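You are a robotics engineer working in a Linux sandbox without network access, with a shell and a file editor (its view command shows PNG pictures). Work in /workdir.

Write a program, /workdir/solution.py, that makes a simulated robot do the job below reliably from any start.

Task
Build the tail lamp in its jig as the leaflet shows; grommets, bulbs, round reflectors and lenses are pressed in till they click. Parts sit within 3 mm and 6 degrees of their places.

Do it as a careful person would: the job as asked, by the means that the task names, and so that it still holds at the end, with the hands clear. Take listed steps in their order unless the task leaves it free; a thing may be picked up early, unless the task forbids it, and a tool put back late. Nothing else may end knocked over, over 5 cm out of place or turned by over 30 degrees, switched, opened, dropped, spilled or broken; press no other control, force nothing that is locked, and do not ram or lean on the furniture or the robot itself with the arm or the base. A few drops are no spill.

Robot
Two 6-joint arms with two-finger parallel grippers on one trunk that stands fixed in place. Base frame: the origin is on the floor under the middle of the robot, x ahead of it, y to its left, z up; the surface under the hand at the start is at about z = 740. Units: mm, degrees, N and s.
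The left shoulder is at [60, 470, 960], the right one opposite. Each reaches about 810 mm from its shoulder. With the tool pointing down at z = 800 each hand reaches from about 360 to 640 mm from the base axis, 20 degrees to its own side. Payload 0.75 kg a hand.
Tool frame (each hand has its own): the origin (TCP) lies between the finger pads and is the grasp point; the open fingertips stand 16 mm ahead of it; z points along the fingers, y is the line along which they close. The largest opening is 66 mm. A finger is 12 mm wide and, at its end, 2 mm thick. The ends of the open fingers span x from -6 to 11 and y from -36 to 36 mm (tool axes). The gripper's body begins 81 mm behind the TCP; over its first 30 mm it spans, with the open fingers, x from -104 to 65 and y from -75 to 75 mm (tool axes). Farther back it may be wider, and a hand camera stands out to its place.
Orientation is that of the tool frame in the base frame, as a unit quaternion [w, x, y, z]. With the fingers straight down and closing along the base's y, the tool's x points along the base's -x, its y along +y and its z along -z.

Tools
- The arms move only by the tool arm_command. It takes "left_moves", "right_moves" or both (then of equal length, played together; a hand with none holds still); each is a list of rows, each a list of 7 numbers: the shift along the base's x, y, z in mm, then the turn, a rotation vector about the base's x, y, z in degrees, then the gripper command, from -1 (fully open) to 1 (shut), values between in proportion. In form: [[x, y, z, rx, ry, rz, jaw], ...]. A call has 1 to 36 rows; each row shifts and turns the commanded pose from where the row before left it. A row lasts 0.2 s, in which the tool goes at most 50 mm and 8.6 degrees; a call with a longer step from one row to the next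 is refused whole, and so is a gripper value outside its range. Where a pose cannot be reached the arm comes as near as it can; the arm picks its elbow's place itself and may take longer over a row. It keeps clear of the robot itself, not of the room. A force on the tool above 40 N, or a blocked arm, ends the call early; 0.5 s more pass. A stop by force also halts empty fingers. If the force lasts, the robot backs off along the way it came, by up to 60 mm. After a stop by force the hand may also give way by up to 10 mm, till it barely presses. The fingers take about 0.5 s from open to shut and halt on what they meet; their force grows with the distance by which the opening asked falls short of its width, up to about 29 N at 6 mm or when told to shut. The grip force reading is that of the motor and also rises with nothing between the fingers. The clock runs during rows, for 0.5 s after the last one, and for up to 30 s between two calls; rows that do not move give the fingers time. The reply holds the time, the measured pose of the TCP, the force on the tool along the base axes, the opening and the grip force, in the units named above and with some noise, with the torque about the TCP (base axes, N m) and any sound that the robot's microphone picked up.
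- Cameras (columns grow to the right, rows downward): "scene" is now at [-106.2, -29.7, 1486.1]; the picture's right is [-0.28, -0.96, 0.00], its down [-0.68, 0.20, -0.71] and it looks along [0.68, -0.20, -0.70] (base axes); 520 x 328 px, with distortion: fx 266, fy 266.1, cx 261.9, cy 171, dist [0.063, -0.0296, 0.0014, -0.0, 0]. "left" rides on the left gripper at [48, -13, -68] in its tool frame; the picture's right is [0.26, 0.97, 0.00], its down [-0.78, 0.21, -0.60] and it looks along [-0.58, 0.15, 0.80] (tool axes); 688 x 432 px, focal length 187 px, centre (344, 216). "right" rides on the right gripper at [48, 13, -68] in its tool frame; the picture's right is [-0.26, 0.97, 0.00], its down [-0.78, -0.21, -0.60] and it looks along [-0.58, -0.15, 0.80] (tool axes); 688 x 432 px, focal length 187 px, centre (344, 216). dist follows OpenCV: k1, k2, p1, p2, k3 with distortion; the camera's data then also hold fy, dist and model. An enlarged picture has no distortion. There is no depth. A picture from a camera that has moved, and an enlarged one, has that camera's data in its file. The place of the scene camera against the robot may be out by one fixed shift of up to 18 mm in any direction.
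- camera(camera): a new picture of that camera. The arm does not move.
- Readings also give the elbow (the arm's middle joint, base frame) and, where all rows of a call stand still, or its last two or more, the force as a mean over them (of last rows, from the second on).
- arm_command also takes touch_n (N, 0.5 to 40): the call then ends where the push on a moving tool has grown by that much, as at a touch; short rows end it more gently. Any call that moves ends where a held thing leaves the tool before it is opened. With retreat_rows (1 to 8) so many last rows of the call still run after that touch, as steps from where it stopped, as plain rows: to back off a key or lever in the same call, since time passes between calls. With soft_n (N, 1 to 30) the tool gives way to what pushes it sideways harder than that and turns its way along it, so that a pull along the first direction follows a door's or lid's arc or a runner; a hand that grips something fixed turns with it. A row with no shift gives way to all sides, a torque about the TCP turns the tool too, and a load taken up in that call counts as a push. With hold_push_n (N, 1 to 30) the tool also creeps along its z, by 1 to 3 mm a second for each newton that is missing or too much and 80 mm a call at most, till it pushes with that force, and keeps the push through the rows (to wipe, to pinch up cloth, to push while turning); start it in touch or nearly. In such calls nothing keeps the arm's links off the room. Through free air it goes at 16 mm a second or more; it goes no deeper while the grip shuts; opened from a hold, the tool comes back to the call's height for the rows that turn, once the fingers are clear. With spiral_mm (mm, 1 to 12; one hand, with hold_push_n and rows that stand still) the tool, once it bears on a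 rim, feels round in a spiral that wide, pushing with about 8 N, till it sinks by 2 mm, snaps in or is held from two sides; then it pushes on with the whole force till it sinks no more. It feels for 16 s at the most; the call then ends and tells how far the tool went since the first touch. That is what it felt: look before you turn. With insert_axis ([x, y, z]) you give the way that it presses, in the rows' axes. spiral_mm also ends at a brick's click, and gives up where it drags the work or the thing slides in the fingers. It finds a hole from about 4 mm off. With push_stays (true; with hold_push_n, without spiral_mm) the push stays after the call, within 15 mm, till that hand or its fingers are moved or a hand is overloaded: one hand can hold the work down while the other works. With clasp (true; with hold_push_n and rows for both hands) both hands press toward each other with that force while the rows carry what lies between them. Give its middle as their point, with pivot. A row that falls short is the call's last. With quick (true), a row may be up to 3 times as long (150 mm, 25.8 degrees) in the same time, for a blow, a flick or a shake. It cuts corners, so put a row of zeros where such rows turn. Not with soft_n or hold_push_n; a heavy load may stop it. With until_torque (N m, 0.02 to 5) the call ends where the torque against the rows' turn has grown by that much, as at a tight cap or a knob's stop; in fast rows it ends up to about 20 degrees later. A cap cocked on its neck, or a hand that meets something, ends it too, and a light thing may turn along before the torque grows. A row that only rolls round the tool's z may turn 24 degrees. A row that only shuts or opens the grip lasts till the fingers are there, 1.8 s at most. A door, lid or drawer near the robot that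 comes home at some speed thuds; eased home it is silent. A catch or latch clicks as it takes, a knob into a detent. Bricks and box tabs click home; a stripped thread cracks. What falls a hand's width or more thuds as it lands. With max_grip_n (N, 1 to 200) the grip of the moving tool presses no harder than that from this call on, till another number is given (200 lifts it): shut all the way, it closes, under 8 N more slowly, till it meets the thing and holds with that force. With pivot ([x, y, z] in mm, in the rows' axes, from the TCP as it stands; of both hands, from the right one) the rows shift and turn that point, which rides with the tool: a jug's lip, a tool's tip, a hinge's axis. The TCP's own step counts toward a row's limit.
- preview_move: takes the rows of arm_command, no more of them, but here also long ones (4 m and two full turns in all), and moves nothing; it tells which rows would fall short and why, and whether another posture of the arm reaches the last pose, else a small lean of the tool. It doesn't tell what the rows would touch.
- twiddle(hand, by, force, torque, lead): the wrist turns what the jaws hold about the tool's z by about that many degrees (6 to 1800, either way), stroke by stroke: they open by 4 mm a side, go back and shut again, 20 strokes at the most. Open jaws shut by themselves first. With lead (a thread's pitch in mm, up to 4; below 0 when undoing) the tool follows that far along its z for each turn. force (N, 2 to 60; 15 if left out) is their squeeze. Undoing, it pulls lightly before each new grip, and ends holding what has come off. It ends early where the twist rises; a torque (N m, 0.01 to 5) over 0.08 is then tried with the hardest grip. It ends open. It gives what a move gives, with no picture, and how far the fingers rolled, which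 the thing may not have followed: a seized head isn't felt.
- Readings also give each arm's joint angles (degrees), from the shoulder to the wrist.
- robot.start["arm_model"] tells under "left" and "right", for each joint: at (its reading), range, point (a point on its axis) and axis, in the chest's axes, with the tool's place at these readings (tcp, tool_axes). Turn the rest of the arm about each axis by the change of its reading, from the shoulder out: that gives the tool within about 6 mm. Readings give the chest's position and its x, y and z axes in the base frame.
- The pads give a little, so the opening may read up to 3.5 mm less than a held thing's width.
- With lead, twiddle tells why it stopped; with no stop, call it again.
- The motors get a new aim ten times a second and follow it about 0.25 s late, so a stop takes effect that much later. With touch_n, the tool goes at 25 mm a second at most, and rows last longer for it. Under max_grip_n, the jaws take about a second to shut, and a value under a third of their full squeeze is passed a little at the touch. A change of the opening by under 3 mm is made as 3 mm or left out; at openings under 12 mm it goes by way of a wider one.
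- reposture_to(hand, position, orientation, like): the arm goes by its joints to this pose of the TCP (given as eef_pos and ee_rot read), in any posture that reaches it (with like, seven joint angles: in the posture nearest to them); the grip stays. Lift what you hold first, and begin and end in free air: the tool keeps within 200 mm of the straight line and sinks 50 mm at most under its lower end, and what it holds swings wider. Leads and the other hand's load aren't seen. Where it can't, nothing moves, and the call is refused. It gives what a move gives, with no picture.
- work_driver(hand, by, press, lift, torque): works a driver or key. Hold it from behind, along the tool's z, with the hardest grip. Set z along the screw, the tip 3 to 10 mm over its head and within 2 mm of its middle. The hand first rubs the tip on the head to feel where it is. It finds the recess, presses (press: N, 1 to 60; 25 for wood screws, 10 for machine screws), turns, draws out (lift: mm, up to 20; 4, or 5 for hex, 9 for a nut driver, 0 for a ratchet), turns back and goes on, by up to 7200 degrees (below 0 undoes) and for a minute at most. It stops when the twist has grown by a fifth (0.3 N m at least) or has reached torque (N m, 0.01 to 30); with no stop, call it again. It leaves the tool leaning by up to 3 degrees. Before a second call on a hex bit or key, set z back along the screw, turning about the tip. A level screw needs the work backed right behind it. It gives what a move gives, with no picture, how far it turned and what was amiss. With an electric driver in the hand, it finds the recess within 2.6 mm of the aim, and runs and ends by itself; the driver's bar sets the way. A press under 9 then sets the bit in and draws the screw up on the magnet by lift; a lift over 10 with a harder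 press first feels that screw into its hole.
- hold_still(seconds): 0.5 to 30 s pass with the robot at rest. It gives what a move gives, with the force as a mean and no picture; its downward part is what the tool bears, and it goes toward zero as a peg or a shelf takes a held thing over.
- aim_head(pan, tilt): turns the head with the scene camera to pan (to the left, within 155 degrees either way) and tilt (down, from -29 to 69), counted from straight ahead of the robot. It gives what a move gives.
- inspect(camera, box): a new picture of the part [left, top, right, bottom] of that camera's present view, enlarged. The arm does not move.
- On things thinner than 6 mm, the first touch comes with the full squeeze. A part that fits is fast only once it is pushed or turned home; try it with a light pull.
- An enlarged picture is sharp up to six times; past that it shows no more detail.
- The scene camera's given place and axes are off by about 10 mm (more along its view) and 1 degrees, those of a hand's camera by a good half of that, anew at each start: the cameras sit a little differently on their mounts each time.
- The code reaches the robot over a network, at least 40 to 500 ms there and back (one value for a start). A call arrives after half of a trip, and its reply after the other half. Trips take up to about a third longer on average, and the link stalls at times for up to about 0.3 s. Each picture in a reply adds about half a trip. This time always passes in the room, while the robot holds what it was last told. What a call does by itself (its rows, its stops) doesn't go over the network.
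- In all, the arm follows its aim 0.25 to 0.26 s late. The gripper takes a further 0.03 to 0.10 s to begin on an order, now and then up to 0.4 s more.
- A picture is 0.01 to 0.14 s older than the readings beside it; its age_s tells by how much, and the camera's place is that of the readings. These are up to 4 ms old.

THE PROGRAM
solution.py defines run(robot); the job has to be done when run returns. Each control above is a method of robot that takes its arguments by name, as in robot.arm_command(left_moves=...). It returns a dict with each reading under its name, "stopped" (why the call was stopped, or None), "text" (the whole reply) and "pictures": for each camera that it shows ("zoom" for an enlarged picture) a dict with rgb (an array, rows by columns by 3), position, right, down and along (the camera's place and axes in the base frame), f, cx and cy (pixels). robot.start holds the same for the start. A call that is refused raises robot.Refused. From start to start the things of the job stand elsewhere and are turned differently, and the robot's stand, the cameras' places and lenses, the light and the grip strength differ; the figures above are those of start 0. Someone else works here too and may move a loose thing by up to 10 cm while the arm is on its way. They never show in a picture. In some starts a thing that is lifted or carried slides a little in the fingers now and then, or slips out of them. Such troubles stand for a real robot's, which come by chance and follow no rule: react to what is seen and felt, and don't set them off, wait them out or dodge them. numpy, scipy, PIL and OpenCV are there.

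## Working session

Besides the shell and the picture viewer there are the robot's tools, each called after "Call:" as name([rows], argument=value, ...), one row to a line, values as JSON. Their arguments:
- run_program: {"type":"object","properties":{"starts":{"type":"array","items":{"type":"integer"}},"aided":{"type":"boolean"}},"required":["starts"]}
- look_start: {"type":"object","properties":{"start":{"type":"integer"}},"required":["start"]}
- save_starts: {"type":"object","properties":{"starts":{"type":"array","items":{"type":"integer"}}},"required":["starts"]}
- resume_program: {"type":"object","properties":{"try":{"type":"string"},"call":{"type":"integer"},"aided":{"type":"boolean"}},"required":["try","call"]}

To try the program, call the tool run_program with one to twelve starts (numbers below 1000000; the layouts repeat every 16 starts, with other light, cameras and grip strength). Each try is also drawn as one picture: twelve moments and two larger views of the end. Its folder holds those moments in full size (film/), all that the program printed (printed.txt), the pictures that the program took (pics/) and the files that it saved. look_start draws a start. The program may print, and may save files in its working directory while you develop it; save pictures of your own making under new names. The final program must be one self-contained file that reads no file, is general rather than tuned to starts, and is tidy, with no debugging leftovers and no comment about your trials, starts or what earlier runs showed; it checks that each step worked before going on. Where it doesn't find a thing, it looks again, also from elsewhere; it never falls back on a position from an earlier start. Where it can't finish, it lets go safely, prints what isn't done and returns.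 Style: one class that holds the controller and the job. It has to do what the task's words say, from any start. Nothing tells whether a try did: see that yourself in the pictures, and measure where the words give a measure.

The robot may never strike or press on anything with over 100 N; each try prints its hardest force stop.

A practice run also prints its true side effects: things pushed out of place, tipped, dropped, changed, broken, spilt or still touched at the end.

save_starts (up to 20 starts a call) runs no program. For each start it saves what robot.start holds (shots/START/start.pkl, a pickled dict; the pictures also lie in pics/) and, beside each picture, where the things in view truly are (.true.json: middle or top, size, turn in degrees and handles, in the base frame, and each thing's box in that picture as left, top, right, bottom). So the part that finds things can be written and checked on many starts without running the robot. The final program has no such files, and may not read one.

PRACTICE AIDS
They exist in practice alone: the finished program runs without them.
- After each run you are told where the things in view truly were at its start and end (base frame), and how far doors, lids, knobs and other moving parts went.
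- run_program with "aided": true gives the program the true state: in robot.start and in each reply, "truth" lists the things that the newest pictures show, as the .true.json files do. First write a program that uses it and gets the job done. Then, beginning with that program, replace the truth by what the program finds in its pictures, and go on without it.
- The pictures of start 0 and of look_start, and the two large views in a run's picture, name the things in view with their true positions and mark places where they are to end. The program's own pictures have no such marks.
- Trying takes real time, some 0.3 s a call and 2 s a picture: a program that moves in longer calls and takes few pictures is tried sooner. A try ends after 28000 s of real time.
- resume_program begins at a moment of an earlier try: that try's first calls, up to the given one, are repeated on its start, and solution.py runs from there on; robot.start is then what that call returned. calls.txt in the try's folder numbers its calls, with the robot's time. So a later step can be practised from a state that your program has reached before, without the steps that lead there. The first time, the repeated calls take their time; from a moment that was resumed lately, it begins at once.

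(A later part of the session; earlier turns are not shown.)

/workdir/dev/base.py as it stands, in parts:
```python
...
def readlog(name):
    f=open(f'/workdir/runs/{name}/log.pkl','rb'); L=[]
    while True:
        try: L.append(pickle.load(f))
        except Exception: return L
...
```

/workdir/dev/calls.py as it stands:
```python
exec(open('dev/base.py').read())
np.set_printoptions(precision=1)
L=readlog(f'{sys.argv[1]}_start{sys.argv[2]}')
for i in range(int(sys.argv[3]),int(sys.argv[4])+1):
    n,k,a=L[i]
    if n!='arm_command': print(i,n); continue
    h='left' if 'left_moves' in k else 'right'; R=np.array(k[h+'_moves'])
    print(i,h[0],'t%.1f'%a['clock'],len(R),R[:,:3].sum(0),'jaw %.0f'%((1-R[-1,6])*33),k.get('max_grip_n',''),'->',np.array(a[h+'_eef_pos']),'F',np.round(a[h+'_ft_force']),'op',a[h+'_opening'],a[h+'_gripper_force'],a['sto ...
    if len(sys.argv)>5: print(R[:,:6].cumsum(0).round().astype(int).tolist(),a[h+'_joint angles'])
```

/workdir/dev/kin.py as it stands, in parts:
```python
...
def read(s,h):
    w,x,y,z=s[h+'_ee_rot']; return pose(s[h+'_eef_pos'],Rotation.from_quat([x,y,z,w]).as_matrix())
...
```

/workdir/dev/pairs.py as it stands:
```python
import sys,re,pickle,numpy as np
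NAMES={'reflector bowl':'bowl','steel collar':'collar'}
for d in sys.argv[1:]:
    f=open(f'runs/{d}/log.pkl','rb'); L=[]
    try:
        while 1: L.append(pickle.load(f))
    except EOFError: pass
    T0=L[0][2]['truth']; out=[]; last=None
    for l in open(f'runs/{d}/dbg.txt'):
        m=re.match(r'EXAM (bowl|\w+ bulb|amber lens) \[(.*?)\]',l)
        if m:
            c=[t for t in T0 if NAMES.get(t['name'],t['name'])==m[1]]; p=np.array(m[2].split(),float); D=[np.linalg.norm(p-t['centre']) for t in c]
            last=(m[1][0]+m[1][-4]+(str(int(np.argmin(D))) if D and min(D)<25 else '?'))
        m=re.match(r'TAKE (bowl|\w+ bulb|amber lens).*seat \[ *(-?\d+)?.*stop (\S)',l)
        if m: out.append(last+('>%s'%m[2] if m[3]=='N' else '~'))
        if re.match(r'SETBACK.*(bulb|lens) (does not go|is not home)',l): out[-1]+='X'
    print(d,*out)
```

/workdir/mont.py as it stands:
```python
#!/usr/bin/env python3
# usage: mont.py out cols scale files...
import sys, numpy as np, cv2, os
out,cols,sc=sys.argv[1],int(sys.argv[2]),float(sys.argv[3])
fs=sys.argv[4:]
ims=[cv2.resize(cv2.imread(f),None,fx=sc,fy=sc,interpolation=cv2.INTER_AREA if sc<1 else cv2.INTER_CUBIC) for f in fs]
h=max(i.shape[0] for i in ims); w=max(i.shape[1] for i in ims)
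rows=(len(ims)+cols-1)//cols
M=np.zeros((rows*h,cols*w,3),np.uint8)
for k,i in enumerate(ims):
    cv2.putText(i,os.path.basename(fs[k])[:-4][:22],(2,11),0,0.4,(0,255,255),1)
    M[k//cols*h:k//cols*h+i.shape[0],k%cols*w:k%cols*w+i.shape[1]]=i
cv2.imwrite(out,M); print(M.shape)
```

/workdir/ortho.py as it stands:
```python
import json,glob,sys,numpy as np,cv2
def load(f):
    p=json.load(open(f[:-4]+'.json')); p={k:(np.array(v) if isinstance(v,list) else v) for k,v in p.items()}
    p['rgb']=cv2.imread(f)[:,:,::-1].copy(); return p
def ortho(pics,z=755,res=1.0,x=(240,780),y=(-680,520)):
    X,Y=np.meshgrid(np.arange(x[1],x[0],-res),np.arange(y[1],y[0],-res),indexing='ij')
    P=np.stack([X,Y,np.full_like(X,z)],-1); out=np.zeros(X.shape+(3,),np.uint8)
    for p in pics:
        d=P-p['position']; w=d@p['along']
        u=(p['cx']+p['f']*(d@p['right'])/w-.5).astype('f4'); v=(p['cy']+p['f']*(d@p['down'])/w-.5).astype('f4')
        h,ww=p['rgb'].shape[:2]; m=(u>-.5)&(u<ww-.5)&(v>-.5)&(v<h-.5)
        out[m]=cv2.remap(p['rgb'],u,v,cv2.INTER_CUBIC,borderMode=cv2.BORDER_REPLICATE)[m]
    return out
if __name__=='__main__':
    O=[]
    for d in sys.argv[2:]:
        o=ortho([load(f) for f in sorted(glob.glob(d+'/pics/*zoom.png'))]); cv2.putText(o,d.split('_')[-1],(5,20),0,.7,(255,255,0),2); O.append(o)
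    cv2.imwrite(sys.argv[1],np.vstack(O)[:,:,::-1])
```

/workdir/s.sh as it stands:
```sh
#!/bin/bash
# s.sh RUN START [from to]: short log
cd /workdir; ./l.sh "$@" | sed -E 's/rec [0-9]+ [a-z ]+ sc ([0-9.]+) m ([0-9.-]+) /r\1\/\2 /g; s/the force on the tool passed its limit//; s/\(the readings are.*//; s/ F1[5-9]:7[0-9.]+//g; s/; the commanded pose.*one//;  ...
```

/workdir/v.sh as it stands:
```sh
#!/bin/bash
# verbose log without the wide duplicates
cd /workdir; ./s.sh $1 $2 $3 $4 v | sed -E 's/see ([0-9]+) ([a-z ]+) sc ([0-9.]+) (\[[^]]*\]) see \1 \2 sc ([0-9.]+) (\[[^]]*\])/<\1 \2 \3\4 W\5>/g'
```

Call:
run_program(starts=[34,38,39,40,41,44,45,46], aided=true)

```text
start 34: the program ran to its end; ended at 1400 s after 948 calls; force stops 0; side effects: none; picture: runs/027_start34/film.png
truly, at the start (base frame, mm): lamp jig middle [420.0, -86.0, 756.0], turned -4.0 degrees; lamp housing middle [585.0, 200.0, 764.0], turned -86.0 degrees; reflector bowl middle [330.0, -282.0, 762.0], turned -92.0 degrees; reflector bowl middle [526.0, -407.0, 762.0], turned -163.0 degrees; reflector bowl middle [628.0, -510.0, 753.0], turned 80.0 degrees; reflector bowl middle [512.0, -535.0, 762.0], turned -15.0 degrees; steel collar middle [380.0, -448.0, 761.0], turned -180.0 degrees; steel collar middle [423.0, -434.0, 761.0], turned -112.0 degrees; steel collar middle [384.0, -557.0, 761.0], turned 24.0 degrees; amber bulb middle [360.0, -517.0, 770.0], turned 135.0 degrees; white bulb middle [451.0, -356.0, 770.0], turned -90.0 degrees; white bulb middle [512.0, -473.0, 770.0], turned 50.0 degrees; amber bulb middle [504.0, -606.0, 761.0], turned 105.0 degrees; amber lens middle [418.0, 90.0, 767.0], turned -90.0 degrees; red lens middle [442.0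, 222.0, 767.0], turned -90.0 degrees; amber lens middle [333.0, 90.0, 767.0], turned -90.0 degrees
truly, at the end (base frame, mm): lamp jig middle [376.0, -72.0, 756.0], turned -4.0 degrees; lamp housing middle [375.0, -72.0, 777.0], turned -5.0 degrees; reflector bowl middle [467.0, -69.0, 789.0], turned -49.0 degrees; steel collar middle [471.0, -21.0, 775.0], turned -50.0 degrees; steel collar middle [379.0, -14.0, 775.0], turned -36.0 degrees; steel collar middle [288.0, -7.0, 775.0], turned 18.0 degrees; white bulb middle [349.0, -60.0, 794.0], turned 173.0 degrees; amber lens middle [284.0, -54.0, 803.0], turned -4.0 degrees; red lens middle [376.0, -62.0, 803.0], turned -4.0 degrees; amber lens middle [467.0, -69.0, 803.0], turned 176.0 degrees; round reflector middle [341.0, -117.0, 776.0], turned 20.0 degrees; round reflector middle [401.0, -122.0, 776.0], turned 113.0 degrees; rubber grommet middle [380.0, -14.0, 769.0], turned 139.0 degrees; rubber grommet middle [288.0, -7.0, 769.0], turned -103.0 degrees; rubber grommet middle [471.0, -21.0, 769.0], turned -162.0 degrees; bulb parts board middle [435.0, -421.0, 752.0], turned -91.0 degrees
Trying again: the red lens does not go in.
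The tail lamp is built.

start 38: the program ran to its end; ended at 1331 s after 877 calls; force stops 0; side effects: none; picture: runs/027_start38/film.png
truly, at the start (base frame, mm): lamp jig middle [480.0, -30.0, 756.0], turned -90.0 degrees; lamp housing middle [528.0, 270.0, 764.0], turned -90.0 degrees; reflector bowl middle [415.0, -464.0, 762.0], turned 78.0 degrees; reflector bowl middle [592.0, -300.0, 762.0], turned -5.0 degrees; reflector bowl middle [555.0, -366.0, 762.0], turned -90.0 degrees; reflector bowl middle [571.0, -517.0, 753.0], turned -19.0 degrees; steel collar middle [507.0, -347.0, 761.0], turned 180.0 degrees; steel collar middle [341.0, -384.0, 761.0], turned -70.0 degrees; steel collar middle [595.0, -464.0, 761.0], turned 15.0 degrees; amber bulb middle [446.0, -219.0, 770.0], turned 79.0 degrees; white bulb middle [452.0, -323.0, 770.0], turned -74.0 degrees; white bulb middle [446.0, -366.0, 770.0], turned -21.0 degrees; amber bulb middle [496.0, -483.0, 761.0], turned -161.0 degrees; amber lens middle [418.0, 190.0, 767.0], turned -90.0 degrees; red lens middle [418.0, 320.0, 767.0], turned -90.0 degrees; amber lens middle [333.0, 190.0, 767.0], turned -90.0 degrees
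truly, at the end (base frame, mm): lamp jig middle [346.0, -29.0, 756.0], turned -88.0 degrees; lamp housing middle [347.0, -28.0, 777.0], turned -89.0 degrees; steel collar middle [405.0, -27.0, 775.0], turned 177.0 degrees; steel collar middle [403.0, 65.0, 775.0], turned -80.0 degrees; steel collar middle [407.0, -118.0, 775.0], turned 18.0 degrees; amber bulb middle [354.0, 64.0, 794.0], turned 93.0 degrees; white bulb middle [356.0, -1.0, 794.0], turned -87.0 degrees; white bulb middle [357.0, -55.0, 794.0], turned 93.0 degrees; amber lens middle [354.0, 64.0, 803.0], turned -89.0 degrees; red lens middle [357.0, -28.0, 803.0], turned 91.0 degrees; amber lens middle [359.0, -120.0, 803.0], turned -88.0 degrees; round reflector middle [299.0, -59.0, 776.0], turned -60.0 degrees; round reflector middle [298.0, 1.0, 776.0], turned -46.0 degrees; rubber grommet middle [405.0, -27.0, 769.0], turned 132.0 degrees; rubber grommet middle [407.0, -119.0, 769.0], turned -89.0 degrees; worn brake pad middle [583.0, 653.0, 907.0], turned -105.0 degrees
Trying again: the fingers did not close on the grommet.
Trying again: the amber lens is not home.
The tail lamp is built.

start 39: the program ran to its end; ended at 1271 s after 710 calls; force stops 0; side effects: none; picture: runs/027_start39/film.png
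truly, at the start (base frame, mm): lamp jig middle [515.0, -67.0, 756.0], turned 175.0 degrees; lamp housing middle [540.0, 277.0, 764.0], turned -86.0 degrees; reflector bowl middle [551.0, -214.0, 762.0], turned -89.0 degrees; reflector bowl middle [553.0, -286.0, 762.0], turned -89.0 degrees; reflector bowl middle [587.0, -360.0, 762.0], turned -95.0 degrees; reflector bowl middle [511.0, -530.0, 753.0], turned -14.0 degrees; steel collar middle [425.0, -363.0, 761.0], turned 158.0 degrees; steel collar middle [514.0, -368.0, 761.0], turned 156.0 degrees; steel collar middle [306.0, -456.0, 761.0], turned 76.0 degrees; amber bulb middle [383.0, -203.0, 770.0], turned -172.0 degrees; white bulb middle [486.0, -313.0, 770.0], turned 25.0 degrees; white bulb middle [373.0, -281.0, 770.0], turned 80.0 degrees; amber bulb middle [443.0, -498.0, 761.0], turned -79.0 degrees; amber lens middle [436.0, 190.0, 767.0], turned -86.0 degrees; red lens middle [427.0, 320.0, 767.0], turned -86.0 degrees; amber lens middle [351.0, 184.0, 767.0], turned -86.0 degrees
truly, at the end (base frame, mm): lamp jig middle [398.0, -1.0, 756.0], turned 173.0 degrees; lamp housing middle [397.0, -2.0, 777.0], turned 173.0 degrees; reflector bowl middle [305.0, -1.0, 789.0], turned -86.0 degrees; reflector bowl middle [369.0, -8.0, 789.0], turned -14.0 degrees; steel collar middle [482.0, -71.0, 775.0], turned 102.0 degrees; steel collar middle [391.0, -59.0, 775.0], turned 153.0 degrees; steel collar middle [299.0, -49.0, 775.0], turned 80.0 degrees; amber bulb middle [487.0, -23.0, 794.0], turned 173.0 degrees; white bulb middle [423.0, -15.0, 794.0], turned 173.0 degrees; amber lens middle [487.0, -23.0, 803.0], turned -7.0 degrees; red lens middle [396.0, -12.0, 803.0], turned -7.0 degrees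; amber lens middle [305.0, -1.0, 803.0], turned -7.0 degrees; round reflector middle [373.0, 49.0, 776.0], turned 159.0 degrees; round reflector middle [433.0, 42.0, 776.0], turned -82.0 degrees; rubber grommet middle [482.0, -71.0, 769.0], turned 52.0 degrees; rubber grommet middle [299.0, -49.0, 769.0], turned -31.0 degrees
The tail lamp is built.

start 40: the program ran to its end; ended at 2250 s after 1337 calls; force stops 1, the hardest at 40 N; side effects: none; picture: runs/027_start40/film.png
truly, at the start (base frame, mm): lamp jig middle [428.0, -162.0, 756.0], turned -13.0 degrees; lamp housing middle [489.0, 192.0, 764.0], turned -81.0 degrees; reflector bowl middle [536.0, -318.0, 762.0], turned 39.0 degrees; reflector bowl middle [538.0, -404.0, 762.0], turned 165.0 degrees; reflector bowl middle [540.0, -472.0, 762.0], turned -18.0 degrees; reflector bowl middle [505.0, -538.0, 762.0], turned -90.0 degrees; steel collar middle [457.0, -357.0, 761.0], turned -179.0 degrees; steel collar middle [260.0, -429.0, 761.0], turned -22.0 degrees; steel collar middle [261.0, -337.0, 761.0], turned 91.0 degrees; amber bulb middle [382.0, -308.0, 770.0], turned 178.0 degrees; white bulb middle [349.0, -407.0, 770.0], turned 117.0 degrees; white bulb middle [430.0, -466.0, 772.0], turned -90.0 degrees; amber bulb middle [467.0, -594.0, 761.0], turned 57.0 degrees; amber lens middle [393.0, 96.0, 767.0], turned -81.0 degrees; red lens middle [373.0, 225.0, 767.0], turned -81.0 degrees; amber lens middle [309.0, 83.0, 767.0], turned -81.0 degrees
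truly, at the end (base frame, mm): lamp jig middle [369.0, -71.0, 756.0], turned 0.0 degrees; lamp housing middle [368.0, -71.0, 777.0], turned -1.0 degrees; reflector bowl middle [395.0, -62.0, 789.0], turned 7.0 degrees; reflector bowl middle [341.0, -60.0, 789.0], turned 163.0 degrees; reflector bowl middle [276.0, -59.0, 789.0], turned -19.0 degrees; reflector bowl middle [460.0, -63.0, 789.0], turned -118.0 degrees; steel collar middle [278.0, -11.0, 775.0], turned 164.0 degrees; steel collar middle [369.0, -13.0, 775.0], turned -125.0 degrees; steel collar middle [461.0, -15.0, 775.0], turned 24.0 degrees; amber lens middle [460.0, -63.0, 803.0], turned 179.0 degrees; red lens middle [368.0, -61.0, 803.0], turned -1.0 degrees; amber lens middle [276.0, -58.0, 803.0], turned -1.0 degrees; round reflector middle [397.0, -119.0, 776.0], turned -172.0 degrees; round reflector middle [337.0, -118.0, 776.0], turned -175.0 degrees; rusty pad pin middle [533.0, 554.0, 921.0], turned -105.0 degrees; worn brake pad middle [533.0, 553.0, 907.0], turned -105.0 degrees
Trying again: the amber lens is not home.
Trying again: the amber lens is not home.
Trying again: the amber lens is not home.
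Trying again: the amber lens is not home.
Trying again: the amber lens is not home.
Trying again: the amber lens is not home.
Trying again: the amber lens is not home.
Trying again: the amber lens is not home.

start 41: the program ran to its end; ended at 1242 s after 829 calls; force stops 0; side effects: none; picture: runs/027_start41/film.png
truly, at the start (base frame, mm): lamp jig middle [500.0, -48.0, 756.0], turned -1.0 degrees; lamp housing middle [574.0, 243.0, 764.0], turned -97.0 degrees; reflector bowl middle [555.0, -272.0, 762.0], turned -90.0 degrees; reflector bowl middle [529.0, -342.0, 762.0], turned -105.0 degrees; reflector bowl middle [604.0, -401.0, 762.0], turned -26.0 degrees; reflector bowl middle [536.0, -502.0, 762.0], turned -31.0 degrees; steel collar middle [368.0, -423.0, 761.0], turned 6.0 degrees; steel collar middle [309.0, -353.0, 761.0], turned -119.0 degrees; steel collar middle [290.0, -523.0, 752.0], turned -6.0 degrees; amber bulb middle [307.0, -296.0, 759.0], turned -67.0 degrees; white bulb middle [612.0, -336.0, 761.0], turned -80.0 degrees; white bulb middle [349.0, -329.0, 770.0], turned -116.0 degrees; amber bulb middle [494.0, -563.0, 761.0], turned -97.0 degrees; amber lens middle [441.0, 138.0, 767.0], turned -89.0 degrees; red lens middle [439.0, 268.0, 767.0], turned -89.0 degrees; amber lens middle [356.0, 138.0, 767.0], turned -89.0 degrees
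truly, at the end (base frame, mm): lamp jig middle [396.0, -29.0, 756.0], turned -6.0 degrees; lamp housing middle [396.0, -28.0, 777.0], turned -7.0 degrees; reflector bowl middle [423.0, -21.0, 789.0], turned 172.0 degrees; reflector bowl middle [306.0, -7.0, 789.0], turned -66.0 degrees; steel collar middle [311.0, 40.0, 775.0], turned 5.0 degrees; steel collar middle [403.0, 30.0, 775.0], turned 25.0 degrees; steel collar middle [494.0, 19.0, 775.0], turned 162.0 degrees; amber bulb middle [305.0, -7.0, 794.0], turned -7.0 degrees; white bulb middle [424.0, -21.0, 794.0], turned 174.0 degrees; white bulb middle [370.0, -15.0, 794.0], turned -4.0 degrees; amber bulb middle [488.0, -29.0, 794.0], turned -6.0 degrees; amber lens middle [305.0, -7.0, 803.0], turned -7.0 degrees; red lens middle [397.0, -18.0, 803.0], turned -7.0 degrees; amber lens middle [488.0, -29.0, 803.0], turned 173.0 degrees; round reflector middle [420.0, -79.0, 776.0], turned -58.0 degrees; round reflector middle [360.0, -72.0, 776.0], turned -175.0 degrees
Trying again: the grommet is not where it was seen.
The tail lamp is built.

start 44: the program ran to its end; ended at 1411 s after 849 calls; force stops 0; side effects: none; picture: runs/027_start44/film.png
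truly, at the start (base frame, mm): lamp jig middle [453.0, -97.0, 756.0], turned -168.0 degrees; lamp housing middle [602.0, 269.0, 764.0], turned -8.0 degrees; reflector bowl middle [555.0, -272.0, 762.0], turned -90.0 degrees; reflector bowl middle [628.0, -342.0, 758.0], turned 22.0 degrees; reflector bowl middle [622.0, -413.0, 753.0], turned 92.0 degrees; reflector bowl middle [579.0, -483.0, 762.0], turned 173.0 degrees; steel collar middle [436.0, -342.0, 761.0], turned -152.0 degrees; steel collar middle [369.0, -336.0, 761.0], turned 58.0 degrees; steel collar middle [282.0, -491.0, 747.0], turned -111.0 degrees; amber bulb middle [369.0, -438.0, 770.0], turned -160.0 degrees; white bulb middle [537.0, -366.0, 770.0], turned 170.0 degrees; white bulb middle [312.0, -366.0, 770.0], turned -159.0 degrees; amber bulb middle [501.0, -518.0, 770.0], turned 116.0 degrees; amber lens middle [418.0, 149.0, 767.0], turned -97.0 degrees; red lens middle [434.0, 278.0, 767.0], turned -97.0 degrees; amber lens middle [334.0, 159.0, 767.0], turned -97.0 degrees
truly, at the end (base frame, mm): lamp jig middle [386.0, -21.0, 756.0], turned -178.0 degrees; lamp housing middle [385.0, -22.0, 777.0], turned -178.0 degrees; reflector bowl middle [478.0, -28.0, 789.0], turned 9.0 degrees; reflector bowl middle [358.0, -33.0, 789.0], turned -26.0 degrees; reflector bowl middle [413.0, -31.0, 789.0], turned 98.0 degrees; steel collar middle [296.0, -84.0, 775.0], turned -152.0 degrees; steel collar middle [479.0, -76.0, 775.0], turned 138.0 degrees; steel collar middle [388.0, -80.0, 775.0], turned 168.0 degrees; white bulb middle [359.0, -33.0, 794.0], turned -177.0 degrees; white bulb middle [413.0, -31.0, 794.0], turned -177.0 degrees; amber lens middle [477.0, -28.0, 803.0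], turned -178.0 degrees; red lens middle [386.0, -32.0, 803.0], turned 2.0 degrees; amber lens middle [294.0, -35.0, 803.0], turned 2.0 degrees; round reflector middle [353.0, 25.0, 776.0], turned -94.0 degrees; round reflector middle [413.0, 27.0, 776.0], turned 176.0 degrees; rubber grommet middle [387.0, -80.0, 769.0], turned -176.0 degrees
Trying again: the amber lens is not home.
The tail lamp is built.

start 45: the program ran to its end; ended at 1519 s after 800 calls; force stops 0; side effects: none; picture: runs/027_start45/film.png
truly, at the start (base frame, mm): lamp jig middle [525.0, -84.0, 756.0], turned 177.0 degrees; lamp housing middle [587.0, 254.0, 764.0], turned -92.0 degrees; reflector bowl middle [555.0, -222.0, 762.0], turned -90.0 degrees; reflector bowl middle [555.0, -294.0, 762.0], turned -90.0 degrees; reflector bowl middle [555.0, -366.0, 762.0], turned -90.0 degrees; reflector bowl middle [555.0, -533.0, 753.0], turned 133.0 degrees; steel collar middle [311.0, -367.0, 761.0], turned -118.0 degrees; steel collar middle [472.0, -258.0, 761.0], turned 66.0 degrees; steel collar middle [385.0, -480.0, 752.0], turned -176.0 degrees; amber bulb middle [369.0, -207.0, 759.0], turned -172.0 degrees; white bulb middle [392.0, -353.0, 770.0], turned 158.0 degrees; white bulb middle [445.0, -347.0, 770.0], turned -15.0 degrees; amber bulb middle [498.0, -448.0, 770.0], turned 34.0 degrees; amber lens middle [418.0, 190.0, 767.0], turned -90.0 degrees; red lens middle [418.0, 320.0, 767.0], turned -90.0 degrees; amber lens middle [333.0, 190.0, 767.0], turned -90.0 degrees
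truly, at the end (base frame, mm): lamp jig middle [392.0, -35.0, 756.0], turned -178.0 degrees; lamp housing middle [392.0, -35.0, 777.0], turned -178.0 degrees; reflector bowl middle [484.0, -42.0, 789.0], turned 19.0 degrees; reflector bowl middle [419.0, -44.0, 789.0], turned -83.0 degrees; steel collar middle [393.0, -93.0, 775.0], turned -97.0 degrees; steel collar middle [485.0, -90.0, 775.0], turned 50.0 degrees; steel collar middle [302.0, -96.0, 775.0], turned -176.0 degrees; amber bulb middle [300.0, -49.0, 794.0], turned -178.0 degrees; amber lens middle [484.0, -42.0, 803.0], turned -178.0 degrees; red lens middle [392.0, -45.0, 803.0], turned 2.0 degrees; amber lens middle [300.0, -49.0, 803.0], turned 2.0 degrees; round reflector middle [360.0, 12.0, 776.0], turned -136.0 degrees; round reflector middle [420.0, 14.0, 776.0], turned 155.0 degrees; rubber grommet middle [302.0, -97.0, 769.0], turned -58.0 degrees; rubber grommet middle [394.0, -93.0, 769.0], turned -180.0 degrees; rubber grommet middle [486.0, -90.0, 769.0], turned 130.0 degrees
The tail lamp is built.

start 46: the program ran to its end; ended at 1326 s after 848 calls; force stops 0; side effects: none; picture: runs/027_start46/film.png
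truly, at the start (base frame, mm): lamp jig middle [490.0, -106.0, 756.0], turned 13.0 degrees; lamp housing middle [596.0, 168.0, 764.0], turned -91.0 degrees; reflector bowl middle [605.0, -322.0, 762.0], turned -90.0 degrees; reflector bowl middle [605.0, -394.0, 762.0], turned -90.0 degrees; reflector bowl middle [582.0, -474.0, 762.0], turned -84.0 degrees; steel collar middle [503.0, -438.0, 761.0], turned -144.0 degrees; steel collar middle [454.0, -384.0, 761.0], turned 149.0 degrees; steel collar middle [338.0, -379.0, 752.0], turned 68.0 degrees; amber bulb middle [443.0, -297.0, 770.0], turned -50.0 degrees; white bulb middle [664.0, -434.0, 761.0], turned 44.0 degrees; white bulb middle [500.0, -351.0, 770.0], turned 169.0 degrees; amber lens middle [484.0, 90.0, 767.0], turned -91.0 degrees; red lens middle [453.0, 264.0, 767.0], turned 174.0 degrees; amber lens middle [399.0, 92.0, 767.0], turned -91.0 degrees; round reflector middle [470.0, 332.0, 749.0], turned -88.0 degrees; round reflector middle [445.0, 178.0, 758.0], turned -179.0 degrees
truly, at the end (base frame, mm): lamp jig middle [415.0, -75.0, 756.0], turned -1.0 degrees; lamp housing middle [414.0, -74.0, 777.0], turned -2.0 degrees; reflector bowl middle [441.0, -65.0, 789.0], turned -37.0 degrees; reflector bowl middle [323.0, -61.0, 789.0], turned -88.0 degrees; steel collar middle [324.0, -13.0, 775.0], turned -140.0 degrees; steel collar middle [508.0, -19.0, 775.0], turned 158.0 degrees; steel collar middle [416.0, -16.0, 775.0], turned 161.0 degrees; white bulb middle [388.0, -63.0, 794.0], turned -3.0 degrees; amber lens middle [323.0, -61.0, 803.0], turned -1.0 degrees; red lens middle [415.0, -64.0, 803.0], turned -2.0 degrees; amber lens middle [507.0, -67.0, 803.0], turned 178.0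 degrees; round reflector middle [443.0, -123.0, 776.0], turned -72.0 degrees; round reflector middle [383.0, -121.0, 776.0], turned -110.0 degrees; rubber grommet middle [416.0, -16.0, 769.0], turned -11.0 degrees; rubber grommet middle [324.0, -13.0, 769.0], turned 123.0 degrees; rubber grommet middle [508.0, -19.0, 769.0], turned 85.0 degrees
Trying again: the amber lens is not home.
The tail lamp is built.
```

```bash
cd /workdir; python3 dev/pairs.py $(ls runs | grep -E '^02[67]_' ) 2>&1; for s in 40; do n=$(grep -n 'DONE red lens' runs/027_start$s/dbg.txt | cut -d: -f1); echo "== $s"; tail -n +$n runs/027_start$s/dbg.txt | grep -E '^(TAKE|DONE|SETBACK|PRESS|TUG|!!)' | cut -c1-100; done
```

```text
026_start32 bb1>-92 bb3>92 bb2>27 bb0>-27 wb0>-27 wb1>27X wb?>27 ab1>92 ab0>-92 al1>-92X al?>-92X al?>-92X al?>-92X
026_start33 bb0>92 bb3>-27 bb1>-92 bb2~ bb?>27 wb1>27 wb0>-27 ab0>92 ab1>-92 al0>-92 al1>92 al?>92 al?>92 al?>92 al?>92 al?>92
026_start35 ab0~ bb3>92 bb2>-27 bb0>27 bb1>-92 wb1>-27X wb?>-27 wb0~
026_start36 bb3>-27 bb2>27 bb1>92 bb?>-92 bb?>-92
026_start37 bb1>92 bb2>-92 bb0>-27 bb3>27 wb1>-27 wb0~ wb?>27 ab1>92 ab0>-92X
026_start42 bb0>-92 bb2>92 bb1>-27 bb3>27 wb0>27 wb1>-27 ab0>92 ab1~ ab?>-92 al1>-92X al?>92 al0>-92
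026_start43 bb3>92 bb2>-27 bb1>-92 bb0>27 wb1>-27 wb0>27 ab0>-92 ab1>92X ab?>92 al1>92 al0>-92 al?>-92 al?>-92 al?>-92
026_start47 bb3>-92 bb2>92 bb1>27 bb?>-27 bb0>-27 wb0>27 wb1~ wb?>-27 ab0>92 ab1~ ab?>-92 al0>-92 al1>92
027_start34 bb0>92 bb1>-92 bb2>27 bb3>-27 wb1>27 wb0>-27 ab1>-92 ab0>92X al0>-92 al1>92
027_start38 bb2>92 bb1>-27 bb0>27 bb3>-92 wb1>27 wb0>-27 ab1>92 ab0>-92 al1>-92X al?>92 al0>-92
027_start39 bb1>-92 bb0>92 bb2>-27 bb3>27 wb1>-27 wb0>27 ab1>92 ab0>-92 al1>92 al0>-92
027_start40 bb3>92 bb2>-92 bb0>27 bb1>-27 wb1>-27 wb0>27 ab1>-92 ab0>92 al1>-92X al?>92 al0>92X al?>92X al?>92X al?>92X al?>92X al?>92X al?>92X
027_start41 bb1>92 bb3>-92 bb0>27 bb2>-27 wb0>27 wb1>-27 ab1>92 ab0~ ab?>-92 al0>-92 al1>92
027_start44 bb3>92 bb0>-92 bb2>-27 bb1~ bb?>27 wb0>27 wb1>-27 ab1>92 ab0>-92 al0>92X al?>-92 al1>92
027_start45 bb2>92 bb0>-92 bb1>-27 bb3>27 wb1>-27 wb0>27 ab1>-92 ab0~ ab0>92 al1>92 al0~ al?>-92
027_start46 bb1>-92 bb2>92 bb0>27 bb?>-27 wb1>27 wb0>-27 ab0>-92 ab?>92 al1>-92X al?>92 al0>-92
== 40
DONE red lens tries 1 C t=1344 [0. 0. 0.] e[ 1.3  5.  -0.2] yaw 0/179 tilt 0/0
TAKE amber lens left w56 cost 0.0 gtilt 7 slant 7 seat [-92.   0.] stop None
PRESS 774 [ 0.3 -0.1 -1.1] 0.2
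PRESS 791 [ 0.2 -0.  -1.1] 0.3
SETBACK 808 the amber lens is not home
TAKE amber lens right w56 cost -0.0 gtilt 7 slant 7 seat [92.  0.] stop None
TUG 831 True
TAKE amber lens right w56 cost 1.9 gtilt 30 slant 30 seat [92.  0.] stop None
PRESS 861 [ 0.5 -0.5 -0.5] 1.1
!! 874 stopped in row 4 (right hand): the force on the tool passed its limit at 40 N (the readings a
PRESS 877 [-0.1 -0.  -0.9] 0.6
SETBACK 894 the amber lens is not home
TAKE amber lens right w56 cost 0.0 gtilt 7 slant 7 seat [92.  0.] stop None
TUG 919 False
PRESS 938 [ 0.1  0.2 -0.4] 0.5
PRESS 953 [ 0.3 -0.  -0.5] 0.6
SETBACK 968 the amber lens is not home
TAKE amber lens right w56 cost 0.0 gtilt 7 slant 7 seat [92.  0.] stop None
TUG 992 False
PRESS 1008 [ 1.2  0.3 -0.7] 0.8
PRESS 1025 [ 0.3  0.  -0.7] 0.5
SETBACK 1040 the amber lens is not home
TAKE amber lens right w56 cost 0.0 gtilt 7 slant 7 seat [92.  0.] stop None
TUG 1065 False
PRESS 1083 [-0.1 -0.1 -0.8] 0.4
PRESS 1097 [ 0.  -0.1 -0.7] 0.8
SETBACK 1113 the amber lens is not home
TAKE amber lens right w56 cost -0.0 gtilt 7 slant 8 seat [92.  0.] stop None
TUG 1137 False
PRESS 1154 [ 0.1  0.2 -0.5] 0.5
PRESS 1169 [ 0.   0.2 -0.6] 0.6
SETBACK 1183 the amber lens is not home
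TAKE amber lens right w56 cost -0.0 gtilt 7 slant 7 seat [92.  0.] stop None
TUG 1209 False
PRESS 1226 [ 0.9  0.4 -0.4] 0.6
PRESS 1241 [ 0.3  0.1 -0.5] 0.6
SETBACK 1255 the amber lens is not home
TAKE amber lens right w56 cost 0.0 gtilt 7 slant 8 seat [92.  0.] stop None
TUG 1280 False
PRESS 1296 [ 1.   0.5 -0.5] 0.6
PRESS 1313 [-0.4 -0.  -0.1] 0.6
SETBACK 1327 the amber lens is not home
```

```bash
cd /workdir && ./v.sh 027 40 818 836 | cut -c1-900; python3 dev/calls.py 027 40 824 835; python3 - <<'EOF'
exec(open('dev/base.py').read())
L=readlog('027_start40')
for n in range(820,840):
    T=L[n][2].get('truth')
    if T and L[n][0]=='inspect': print(n,[(t['name'][:9],t['centre'],t.get('tilt')) for t in T if 'housing' in t['name'] or 'lens' in t['name'] and t['centre'][2]>790])
EOF
D=runs/027_start40/o; python3 mont.py /tmp/m.png 2 1 $(ls $D/082[6-9]_housing.jpg $D/083[01]_housing.jpg 2>/dev/null)
```

```text
@818 EXAM amber lens [278 -55 802] lean 0 cost 0.0 right see 820 housing sc 0.68 [-0.7 0.5 -0.8 0.1 0 0] see 820 jig sc 0.70 [-0.5 -0.6 0.9 -0.1 -0.1 0.1] <820 amber lens 0.94[0.7 -0.1 -0.7 -0.3 -0.4 -0.3] W0.94> see 822 housing sc 0.71 [-0.4 -0.1 -0.9 -0.2 0.1 0] see 822 jig sc 0.71 [-0.4 -0.4 0.3 -0.5 0.3 0] <822 amber lens 0.73[0.8 1.6 -1.5 -1.1 -0.8 -0.4] W0.73> e[1.7 4.4 -1] yaw 0/0 tilt 1/0
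TAKE amber lens right w56 cost -0.0 gtilt 7 slant 7 seat [92 0] <824 amber lens 0.82[-1 0.8 -0.5 0.8 0.7 0.2] W0.82> set 825 1 [0 0.8 0.5] set 826 1 [-0.2 0.5 0.1] grip 827 54.8 33.3 see 828 housing sc 0.77 [0.1 0.5 -0.7 0 -0.3 0] set 829 1 [-0.9 -0.6 -2.3] see 830 housing sc 0.70 [-0.8 1.3 9.8 4.1 -2.8 -0.4] F4[278.1 -54.8 808.6]0.0[1 1 12]54.8
TUG 831 True
@834 EXAM amber lens [392 101 767] lean 0 cost 1.9 right see 836 lens tray sc 0.54 [1.7 -1.7 0.9 -0.4 -0.1 0] <836 amber lens 0.79[3.7 1.2 -3.5 0.1 0.1 0.3] W0.81> e[-1.9 6.9 -1.1] yaw 100/99 tilt 0/0
TAKE amber lens right w56 cost 1.9 gtilt 30 slant 30 seat [92 0]
824 inspect
825 r t1476.6 4 [ -0.4  -3.4 -27. ] jaw 65  -> [276.4 -58.5 839.4] F [1. 1. 2.] op 66.0 0.2  
826 r t1478.2 4 [ -1.5   0.6 -21.3] jaw 65  -> [276.1 -58.9 817.9] F [0. 1. 2.] op 66.0 0.1  
827 r t1479.9 3 [0. 0. 0.] jaw 0 200 -> [276.1 -59.2 818.1] F [-1. -2.  5.] op 54.8 33.3  
828 inspect
829 r t1481.9 2 [ 3.8  7.2 21. ] jaw 0  -> [275.7 -59.3 821.4] F [-1. -2. -3.] op 54.8 33.3  
830 inspect
831 r t1484.4 4 [ -3.5  -9.2 -24.8] jaw 0  -> [276.3 -59.4 817.8] F [ 1.  1. 12.] op 54.8 33.4  
832 r t1485.7 2 [ 1.8  5.5 11.9] jaw 0  -> [276.2 -59.4 817.8] F [ 1.  2. -0.] op 54.8 32.9  
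833 r t1487.2 3 [0. 0. 0.] jaw 62 200 -> [276.7 -59.3 817.8] F [ 2.  3. -1.] op 62.0 0.1  
834 r t1489.0 4 [ 2.   2.3 45.9] jaw 62  -> [276.8 -59.1 854.9] F [-1. -0. -3.] op 62.0 0.1  
835 r t1492.8 13 [126.7  53.4  -5.8] jaw 66  -> [403.4  -2.4 858.1] F [-7. -8.  0.] op 66.0 0.0  
820 [('lamp hous', [369.0, -70.0, 777.0], 0), ('red lens', [369.0, -60.0, 803.0], 0), ('amber len', [277.0, -59.0, 803.0], 0)]
822 [('lamp hous', [369.0, -70.0, 777.0], 0), ('red lens', [369.0, -60.0, 803.0], 0), ('amber len', [277.0, -59.0, 803.0], 0)]
824 [('lamp hous', [369.0, -70.0, 777.0], 0), ('red lens', [369.0, -60.0, 803.0], 0), ('amber len', [277.0, -59.0, 803.0], 0)]
828 [('lamp hous', [369.0, -70.0, 777.0], 0), ('red lens', [369.0, -60.0, 803.0], 0), ('amber len', [277.0, -59.0, 803.0], 1)]
830 [('lamp hous', [369.0, -70.0, 777.0], 0), ('red lens', [369.0, -60.0, 803.0], 0), ('amber len', [276.0, -59.0, 807.0], 1)]
836 [('lamp hous', [369.0, -70.0, 777.0], 0), ('red lens', [369.0, -60.0, 803.0], 0), ('amber len', [277.0, -59.0, 803.0], 0)]
838 [('lamp hous', [369.0, -70.0, 777.0], 0), ('red lens', [369.0, -60.0, 803.0], 0), ('amber len', [277.0, -59.0, 803.0], 0)]
(432, 1376, 3)
```

View /tmp/m.png

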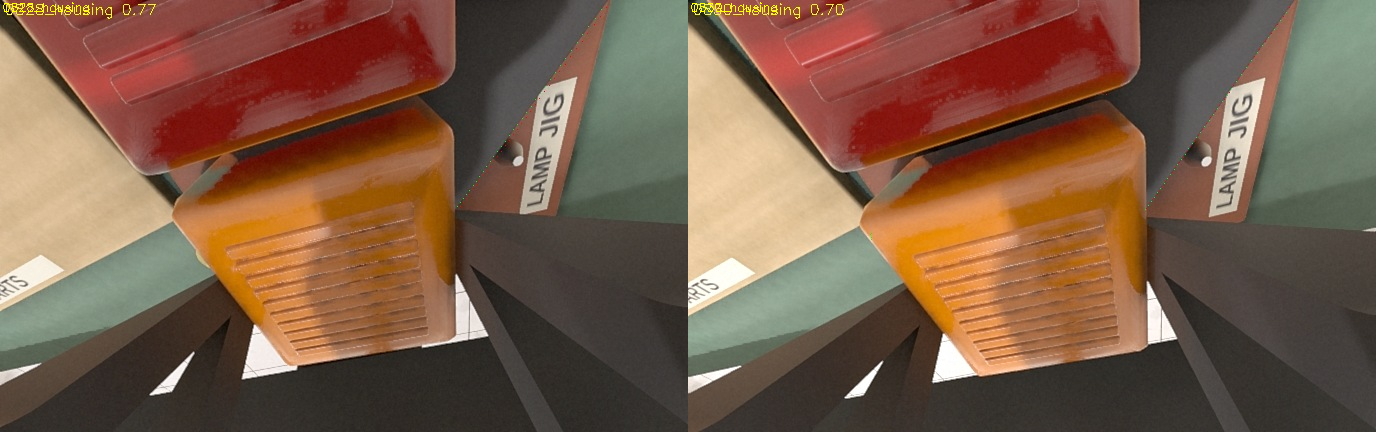

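```bash
cd /workdir && cat > t.sh <<'EOF'
#!/bin/bash
# t.sh RUN: tries per part
cd /workdir; for d in runs/$1_*; do echo -n "${d#runs/}: "; awk '/^TAKE/{t++} /^PRESS/{p++} /^SETBACK/{printf "!%s ",$2} /^DONE/{for(i=2;$i!="tries";i++); n=substr($2,1,1) (i>3?substr($3,1,1):""); printf "%s%s%s%s ", n,($(i+1)>1?$(i+1):""),(t>1?"/t" t:""),(p?"/p" p:""); t=p=0} /^END/{printf "%s",$0}' $d/dbg.txt; echo; done
EOF
chmod +x t.sh; ./t.sh 027; python3 - <<'EOF'
exec(open('dev/base.py').read())
import collections
C=collections.Counter()
for d in glob.glob('runs/02[67]_*'):
    for name,k,a in readlog(d[5:]):
        if a.get('heard'): C[name,a['heard']]+=1
print(C)
EOF
```

```text
027_start34: h g/p1 g3/p1 g/p1 c2 c c/p1 b2 b2 b b2 wb/p1 wb ab3 ab r r/p1 !804 rl/t2/p1 al/p1 al/p1 END cpu 163 rss 291
027_start38: h g/p1 g/p1 !189 g/t4/p1 c/p1 c c b b b b wb wb ab ab r r rl2/p1 !784 al/t2/p3 al/p1 END cpu 182 rss 300
027_start39: h g/p1 g/p1 g/p1 c c c b b b2 b wb wb ab ab r r rl/p1 al/p1 al/p1 END cpu 143 rss 265
027_start40: h g/p1 g/p1 g/p1 c c4/p1 c4 b4 b2 b b wb wb ab ab r/p1 r/p1 rl/p1 !808 !894 !968 !1040 !1113 !1183 !1255 !1327 END quit
027_start41: h g/p1 !149 g/p1 g/p1 c c/p1 c/p1 b b b b2 wb wb ab/p1 ab/t2/p1 r r/p1 rl/p1 al/p1 al/p1 END cpu 184 rss 281
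027_start44: h2 g/p1 g/p1 g/p1 c c c/t2 b b b b/t2 wb wb ab ab/p1 r r rl/p1 !748 al/t2/p3 al/p1 END cpu 176 rss 300
027_start45: h g/p1 g/p1 g/p1 c c/p1 c b b b b wb wb ab ab/t2 r r/t3 rl/p1 al/p1 al/t2/p1 END cpu 186 rss 267
027_start46: h g2/p1 g/p1 g/p1 c c c b b b b wb/p1 wb ab ab r/p1 r/t2 rl/p1 !754 al/t2/p3 al/p1 END cpu 165 rss 284
Counter({('arm_command', 'snap'): 168, ('arm_command', 'pop'): 1})
```

```bash
cd /workdir && grep -H "pop" runs/02[67]_*/dbg.txt | cut -c1-100; n=$(grep -B12 'TAKE red lens' runs/027_start34/dbg.txt | grep STATE | head -1 | cut -d' ' -f2); ./v.sh 027 34 $n 850 | cut -c1-520
```

```text
runs/027_start41/dbg.txt:!! 333 None pop
 <701 housing 0.82[-0.2 0.1 -0.2 0 0.1 0] W0.82> <701 reflector 0.76[-0.1 0 1.2 0.1 -0.1 0.2] W0.77> DONE reflector tries 1 C t=1077 [0 0 0] e[5.1 -2.6 -0.9] tilt 0/0
@701 EXAM red lens [446 219 767] lean 0 cost 1.1 left see 704 housing sc 0.43 [-0.6 0.8 0.4 -0.1 0.1 0.1] see 704 jig sc 0.50 [0.2 0.2 0.1 -0.4 0 0.2] <704 red lens 0.77[-0.9 -0.5 -2.3 -0.1 0.3 0] W0.78> e[4.3 -3.3 -0.7] yaw 90/90 tilt 0/0
TAKE red lens left w56 cost 1.1 gtilt 23 slant 23 seat [0 0] <706 red lens 0.80[0.4 0.3 -0.6 0.6 -0.1 0] W0.83> set 709 3 [-0.6 0.5 -2.1] set 710 1 [0.2 0.4 -1] grip 711 55.1 32.8 <714 red lens 0.75[1 -0.3 1.1 -0.2 0.2 0.1] W0.70> <714 housing 0.62[0.9 0.3 -0.1 0 0.1 -0.2] W0.56> inhand 714 [1.1 -0.2 1 -0.4 0.2 0.1] set 716 2 [-1.3 0.4 -0.5] <717 red lens 0.77[0.1 0.1 0.7 0.6 -0.1 -0.2] W0.77> <717 housing 0.62[0.7 0 -0.7 0 0.3 -0.4] W0.62> inhand 717 [0 -0.1 0.5 0.2 -0.1 -0.2] set 720 3 [0 -0.2 0.8]
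hover 720 [0 -0.2 10.8] F0[-0.1 -1.3 7.3]0.6[0 0 1]55.1 F4[-1.9 0.2 3.1]0.9[-3 6 1]55.1 F7[-2.2 0 1.9]1.0[2 0 10]55.1 F10[-2.3 -0.3 1.9]1.6[3 -3 13]55.1 <726 red lens 0.71[-0.5 -0.3 -0.1 -0.9 1.2 0] W0.72> <726 housing 0.49[3 -1.1 -2.2 0.4 0.5 -0.8] W0.46> NIS34 inhand 726 [-0.1 0 -0.1 -0.3 1.2 0] set 729 3 [-0.3 0.3 -0.1]
hover 729 [-0.3 0.3 9.9] F0[0.9 -0.2 9.4]0.4[-2 2 8]55.1 F4[0.1 0.9 8.4]0.9[-3 9 5]55.1 F7[-4.2 1.2 5.7]1.9[2 -1 6]55.1 F7[-4.8 0.9 4.1]1.8[2 -5 7]55.1 F10[-4.8 0.6 3.6]1.7[2 -1 14]55.1 <736 red lens 0.72[-0.8 0.2 0.1 0.6 1.8 0.5] W0.75> <736 housing 0.49[0 -1 -0.1 0 0.4 -0.8] W0.45> inhand 736 [-0.2 0 0 0.2 1.8 0.5] set 737 1 [-1.4 -0.9 -0.2] <738 red lens 0.75[0.1 0 0 -0.1 0 0] W0.77> <738 housing 0.62[0.1 -1.3 -2.3 -0.2 0.3 0.4] W0.55> inhand 738 [0 0 0 0 0 0] set 740 2 [-0.9 -0.3 -0.2]
hover 740 [0.1 -0.3 9.8] F0[1.7 -0.5 8.6]0.4[2 -5 8]55.1 F4[1.8 0 7.7]1.0[-4 9 6]55.1 F7[0.1 0.8 6]1.2[5 -7 7]55.1 F7[0 0.2 6]1.8[-2 10 9]55.1 set 749 4 [1 1.4 -1.3]
hover 749 [0.1 0.6 8.7] F0[2 0.4 7.1]0.7[-6 11 3]55.1 F4[2.2 0.1 6.1]0.7[0 7 4]55.1 F7[2 0.3 6]0.6[3 1 11]55.1 F7[0.9 1.1 6.2]1.1[4 -7 6]55.1 set 756 2 [-1.1 -1.9 -1.9] <757 red lens 0.71[0.7 -0.3 0.3 -1 -1.5 -0.1] W0.70> <757 housing 0.59[0.7 -0.8 -0.2 0 -0.1 0] W0.52> inhand 757 [0.1 0 0.3 -0.4 -1.5 -0.1] set 759 2 [0.1 0.8 0.2]
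hover 759 [0.2 2.2 10.2] F0[1.3 0.1 9.5]0.6[-5 10 4]55.1 F4[-1 1.9 7.6]0.6[-2 7 4]55.1 F7[-1.6 1.9 6.6]1.0[5 -5 10]55.1 F7[-2.4 1.1 6.2]1.9[-1 8 8]55.1 set 768 4 [0.3 -0.5 1.5]
hover 768 [1.4 -1.9 11.5] F0[2.3 -3.1 9.8]0.7[3 -7 9]55.1 F4[1.2 -2.7 10.2]0.6[-2 6 5]55.1 F7[-0.3 -2.5 9.7]1.0[-1 6 7]55.1 F7[-1.8 -2.1 9.5]2.6[3 -6 7]55.1 set 774 1 [1.5 0.8 -0.5] <775 red lens 0.74[-0.7 0 -0.4 1.7 1.2 0.3] W0.76> NIS20 <775 housing 0.61[1.8 -2.6 -4 0 0.3 -0.1] W0.60> NIS25 inhand 775 [0 -0.4 -0.2 0.7 1.4 0.1] set 779 4 [0 0.4 1.6]
hover 779 [-1.9 0.8 11.6] F0[-0.9 -0.9 11.3]0.5[1 -1 8]55.1 F4[-0.8 -0.8 11.3]0.5[-1 4 7]55.1 F7[-1.2 -1 11.2]0.5[4 -5 12]55.1 F7[-2 -1.1 10.9]2.0[-2 7 9]55.1 set 788 4 [-1.2 -0.8 0.8]
hover 788 [0.6 0.4 10.8] F0[1.6 -0.3 10.7]0.3[-5 9 10]55.1 F4[1.6 -0.1 10.6]0.2[-2 4 7]55.1 F7[1.5 -0.2 10.6]0.5[2 -2 12]55.1 F7[0 1.1 10.4]2.2[4 -9 7]55.1 set 794 1 [1.4 0.2 -1.4] <795 red lens 0.73[-0.7 0 0 0.5 1.3 0.1] W0.75> <795 housing 0.55[0.6 -0.8 -1.4 0 -0.1 0] W0.56> inhand 795 [-0.2 -0.1 0 0.1 1.3 0] set 799 4 [1 0.5 0.8]
hover 799 [0.3 -1.8 10.8] F0[0.7 -2.1 10.6]0.4[-5 8 10]55.1 F4[0.6 -2.2 10.6]0.2[0 4 7]55.1 F7[0.5 -2.2 10.6]0.6[1 5 11]55.1 F7[0.5 -1.4 10.4]1.8[-2 8 11]55.1
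SETBACK 804 the red lens does not go in <807 red lens 0.73[-0.3 0 -0.9 -1 -0.1 -0.1] W0.65> inhand 807 [-0.2 0.3 -0.6 -0.1 -0.2 0] set 809 2 [0.3 1.8 -3.9] F2[468.3 204.3 771.1]0.0[-5 4 8]55.1
@823 EXAM red lens [468 205 766] lean 0 cost 3.7 left see 825 lens tray sc 0.94 [-0.3 -0.9 1.3 -0.2 -0.1 0] <825 red lens 0.68[-1.2 -0.7 -1.5 -0.1 0 0] W0.72> e[4.9 -1.6 -2.4] yaw 0/0 tilt 0/0
TAKE red lens left w56 cost 3.7 gtilt 23 slant 22 seat [0 0] <827 red lens 0.74[0 0 -0.4 0.1 0.7 0.2] W0.74> set 830 3 [-1.2 0.1 -3.5] set 832 2 [1 -0.3 0.2] grip 833 55.1 33.0 <836 red lens 0.78[-0.9 0.6 2.3 0.4 0.3 -1] W0.78> <836 housing 0.41[-2.6 2.1 2.5 -0.5 0.3 0] W0.73> inhand 836 [-0.8 0.4 2.2 0.3 0.3 -1] set 838 2 [-1.2 0 -0.7] <839 red lens 0.76[-0.1 -0.1 0.2 0 0.1 0.1] W0.75> <839 housing 0.66[-0.1 0 1.5 -0.1 -0.3 0.1] W0.64> inhand 839 [-0.1 0 0.2 0 0.1 0.1] set 843 4 [-0.3 1.6 -3]
hover 843 [-0.3 1.6 7] F0[0 -0.6 6.1]0.3[-1 3 0]55.1 F4[0.5 -0.1 4.2]0.5[-1 6 3]55.1 F7[-0.1 0 1.2]0.9[4 -2 8]55.1 F10[-0.3 -0.1 0.9]1.4[2 2 12]55.1 <849 red lens 0.76[-0.9 -0.3 1.3 -0.4 2.5 0.1] W0.77> <849 housing 0.68[-0.1 0.3 0.7 -0.1 -0.2 0.4] W0.68> inhand 849 [-0.1 -0.1 1.2 -0.3 2.4 0]
```

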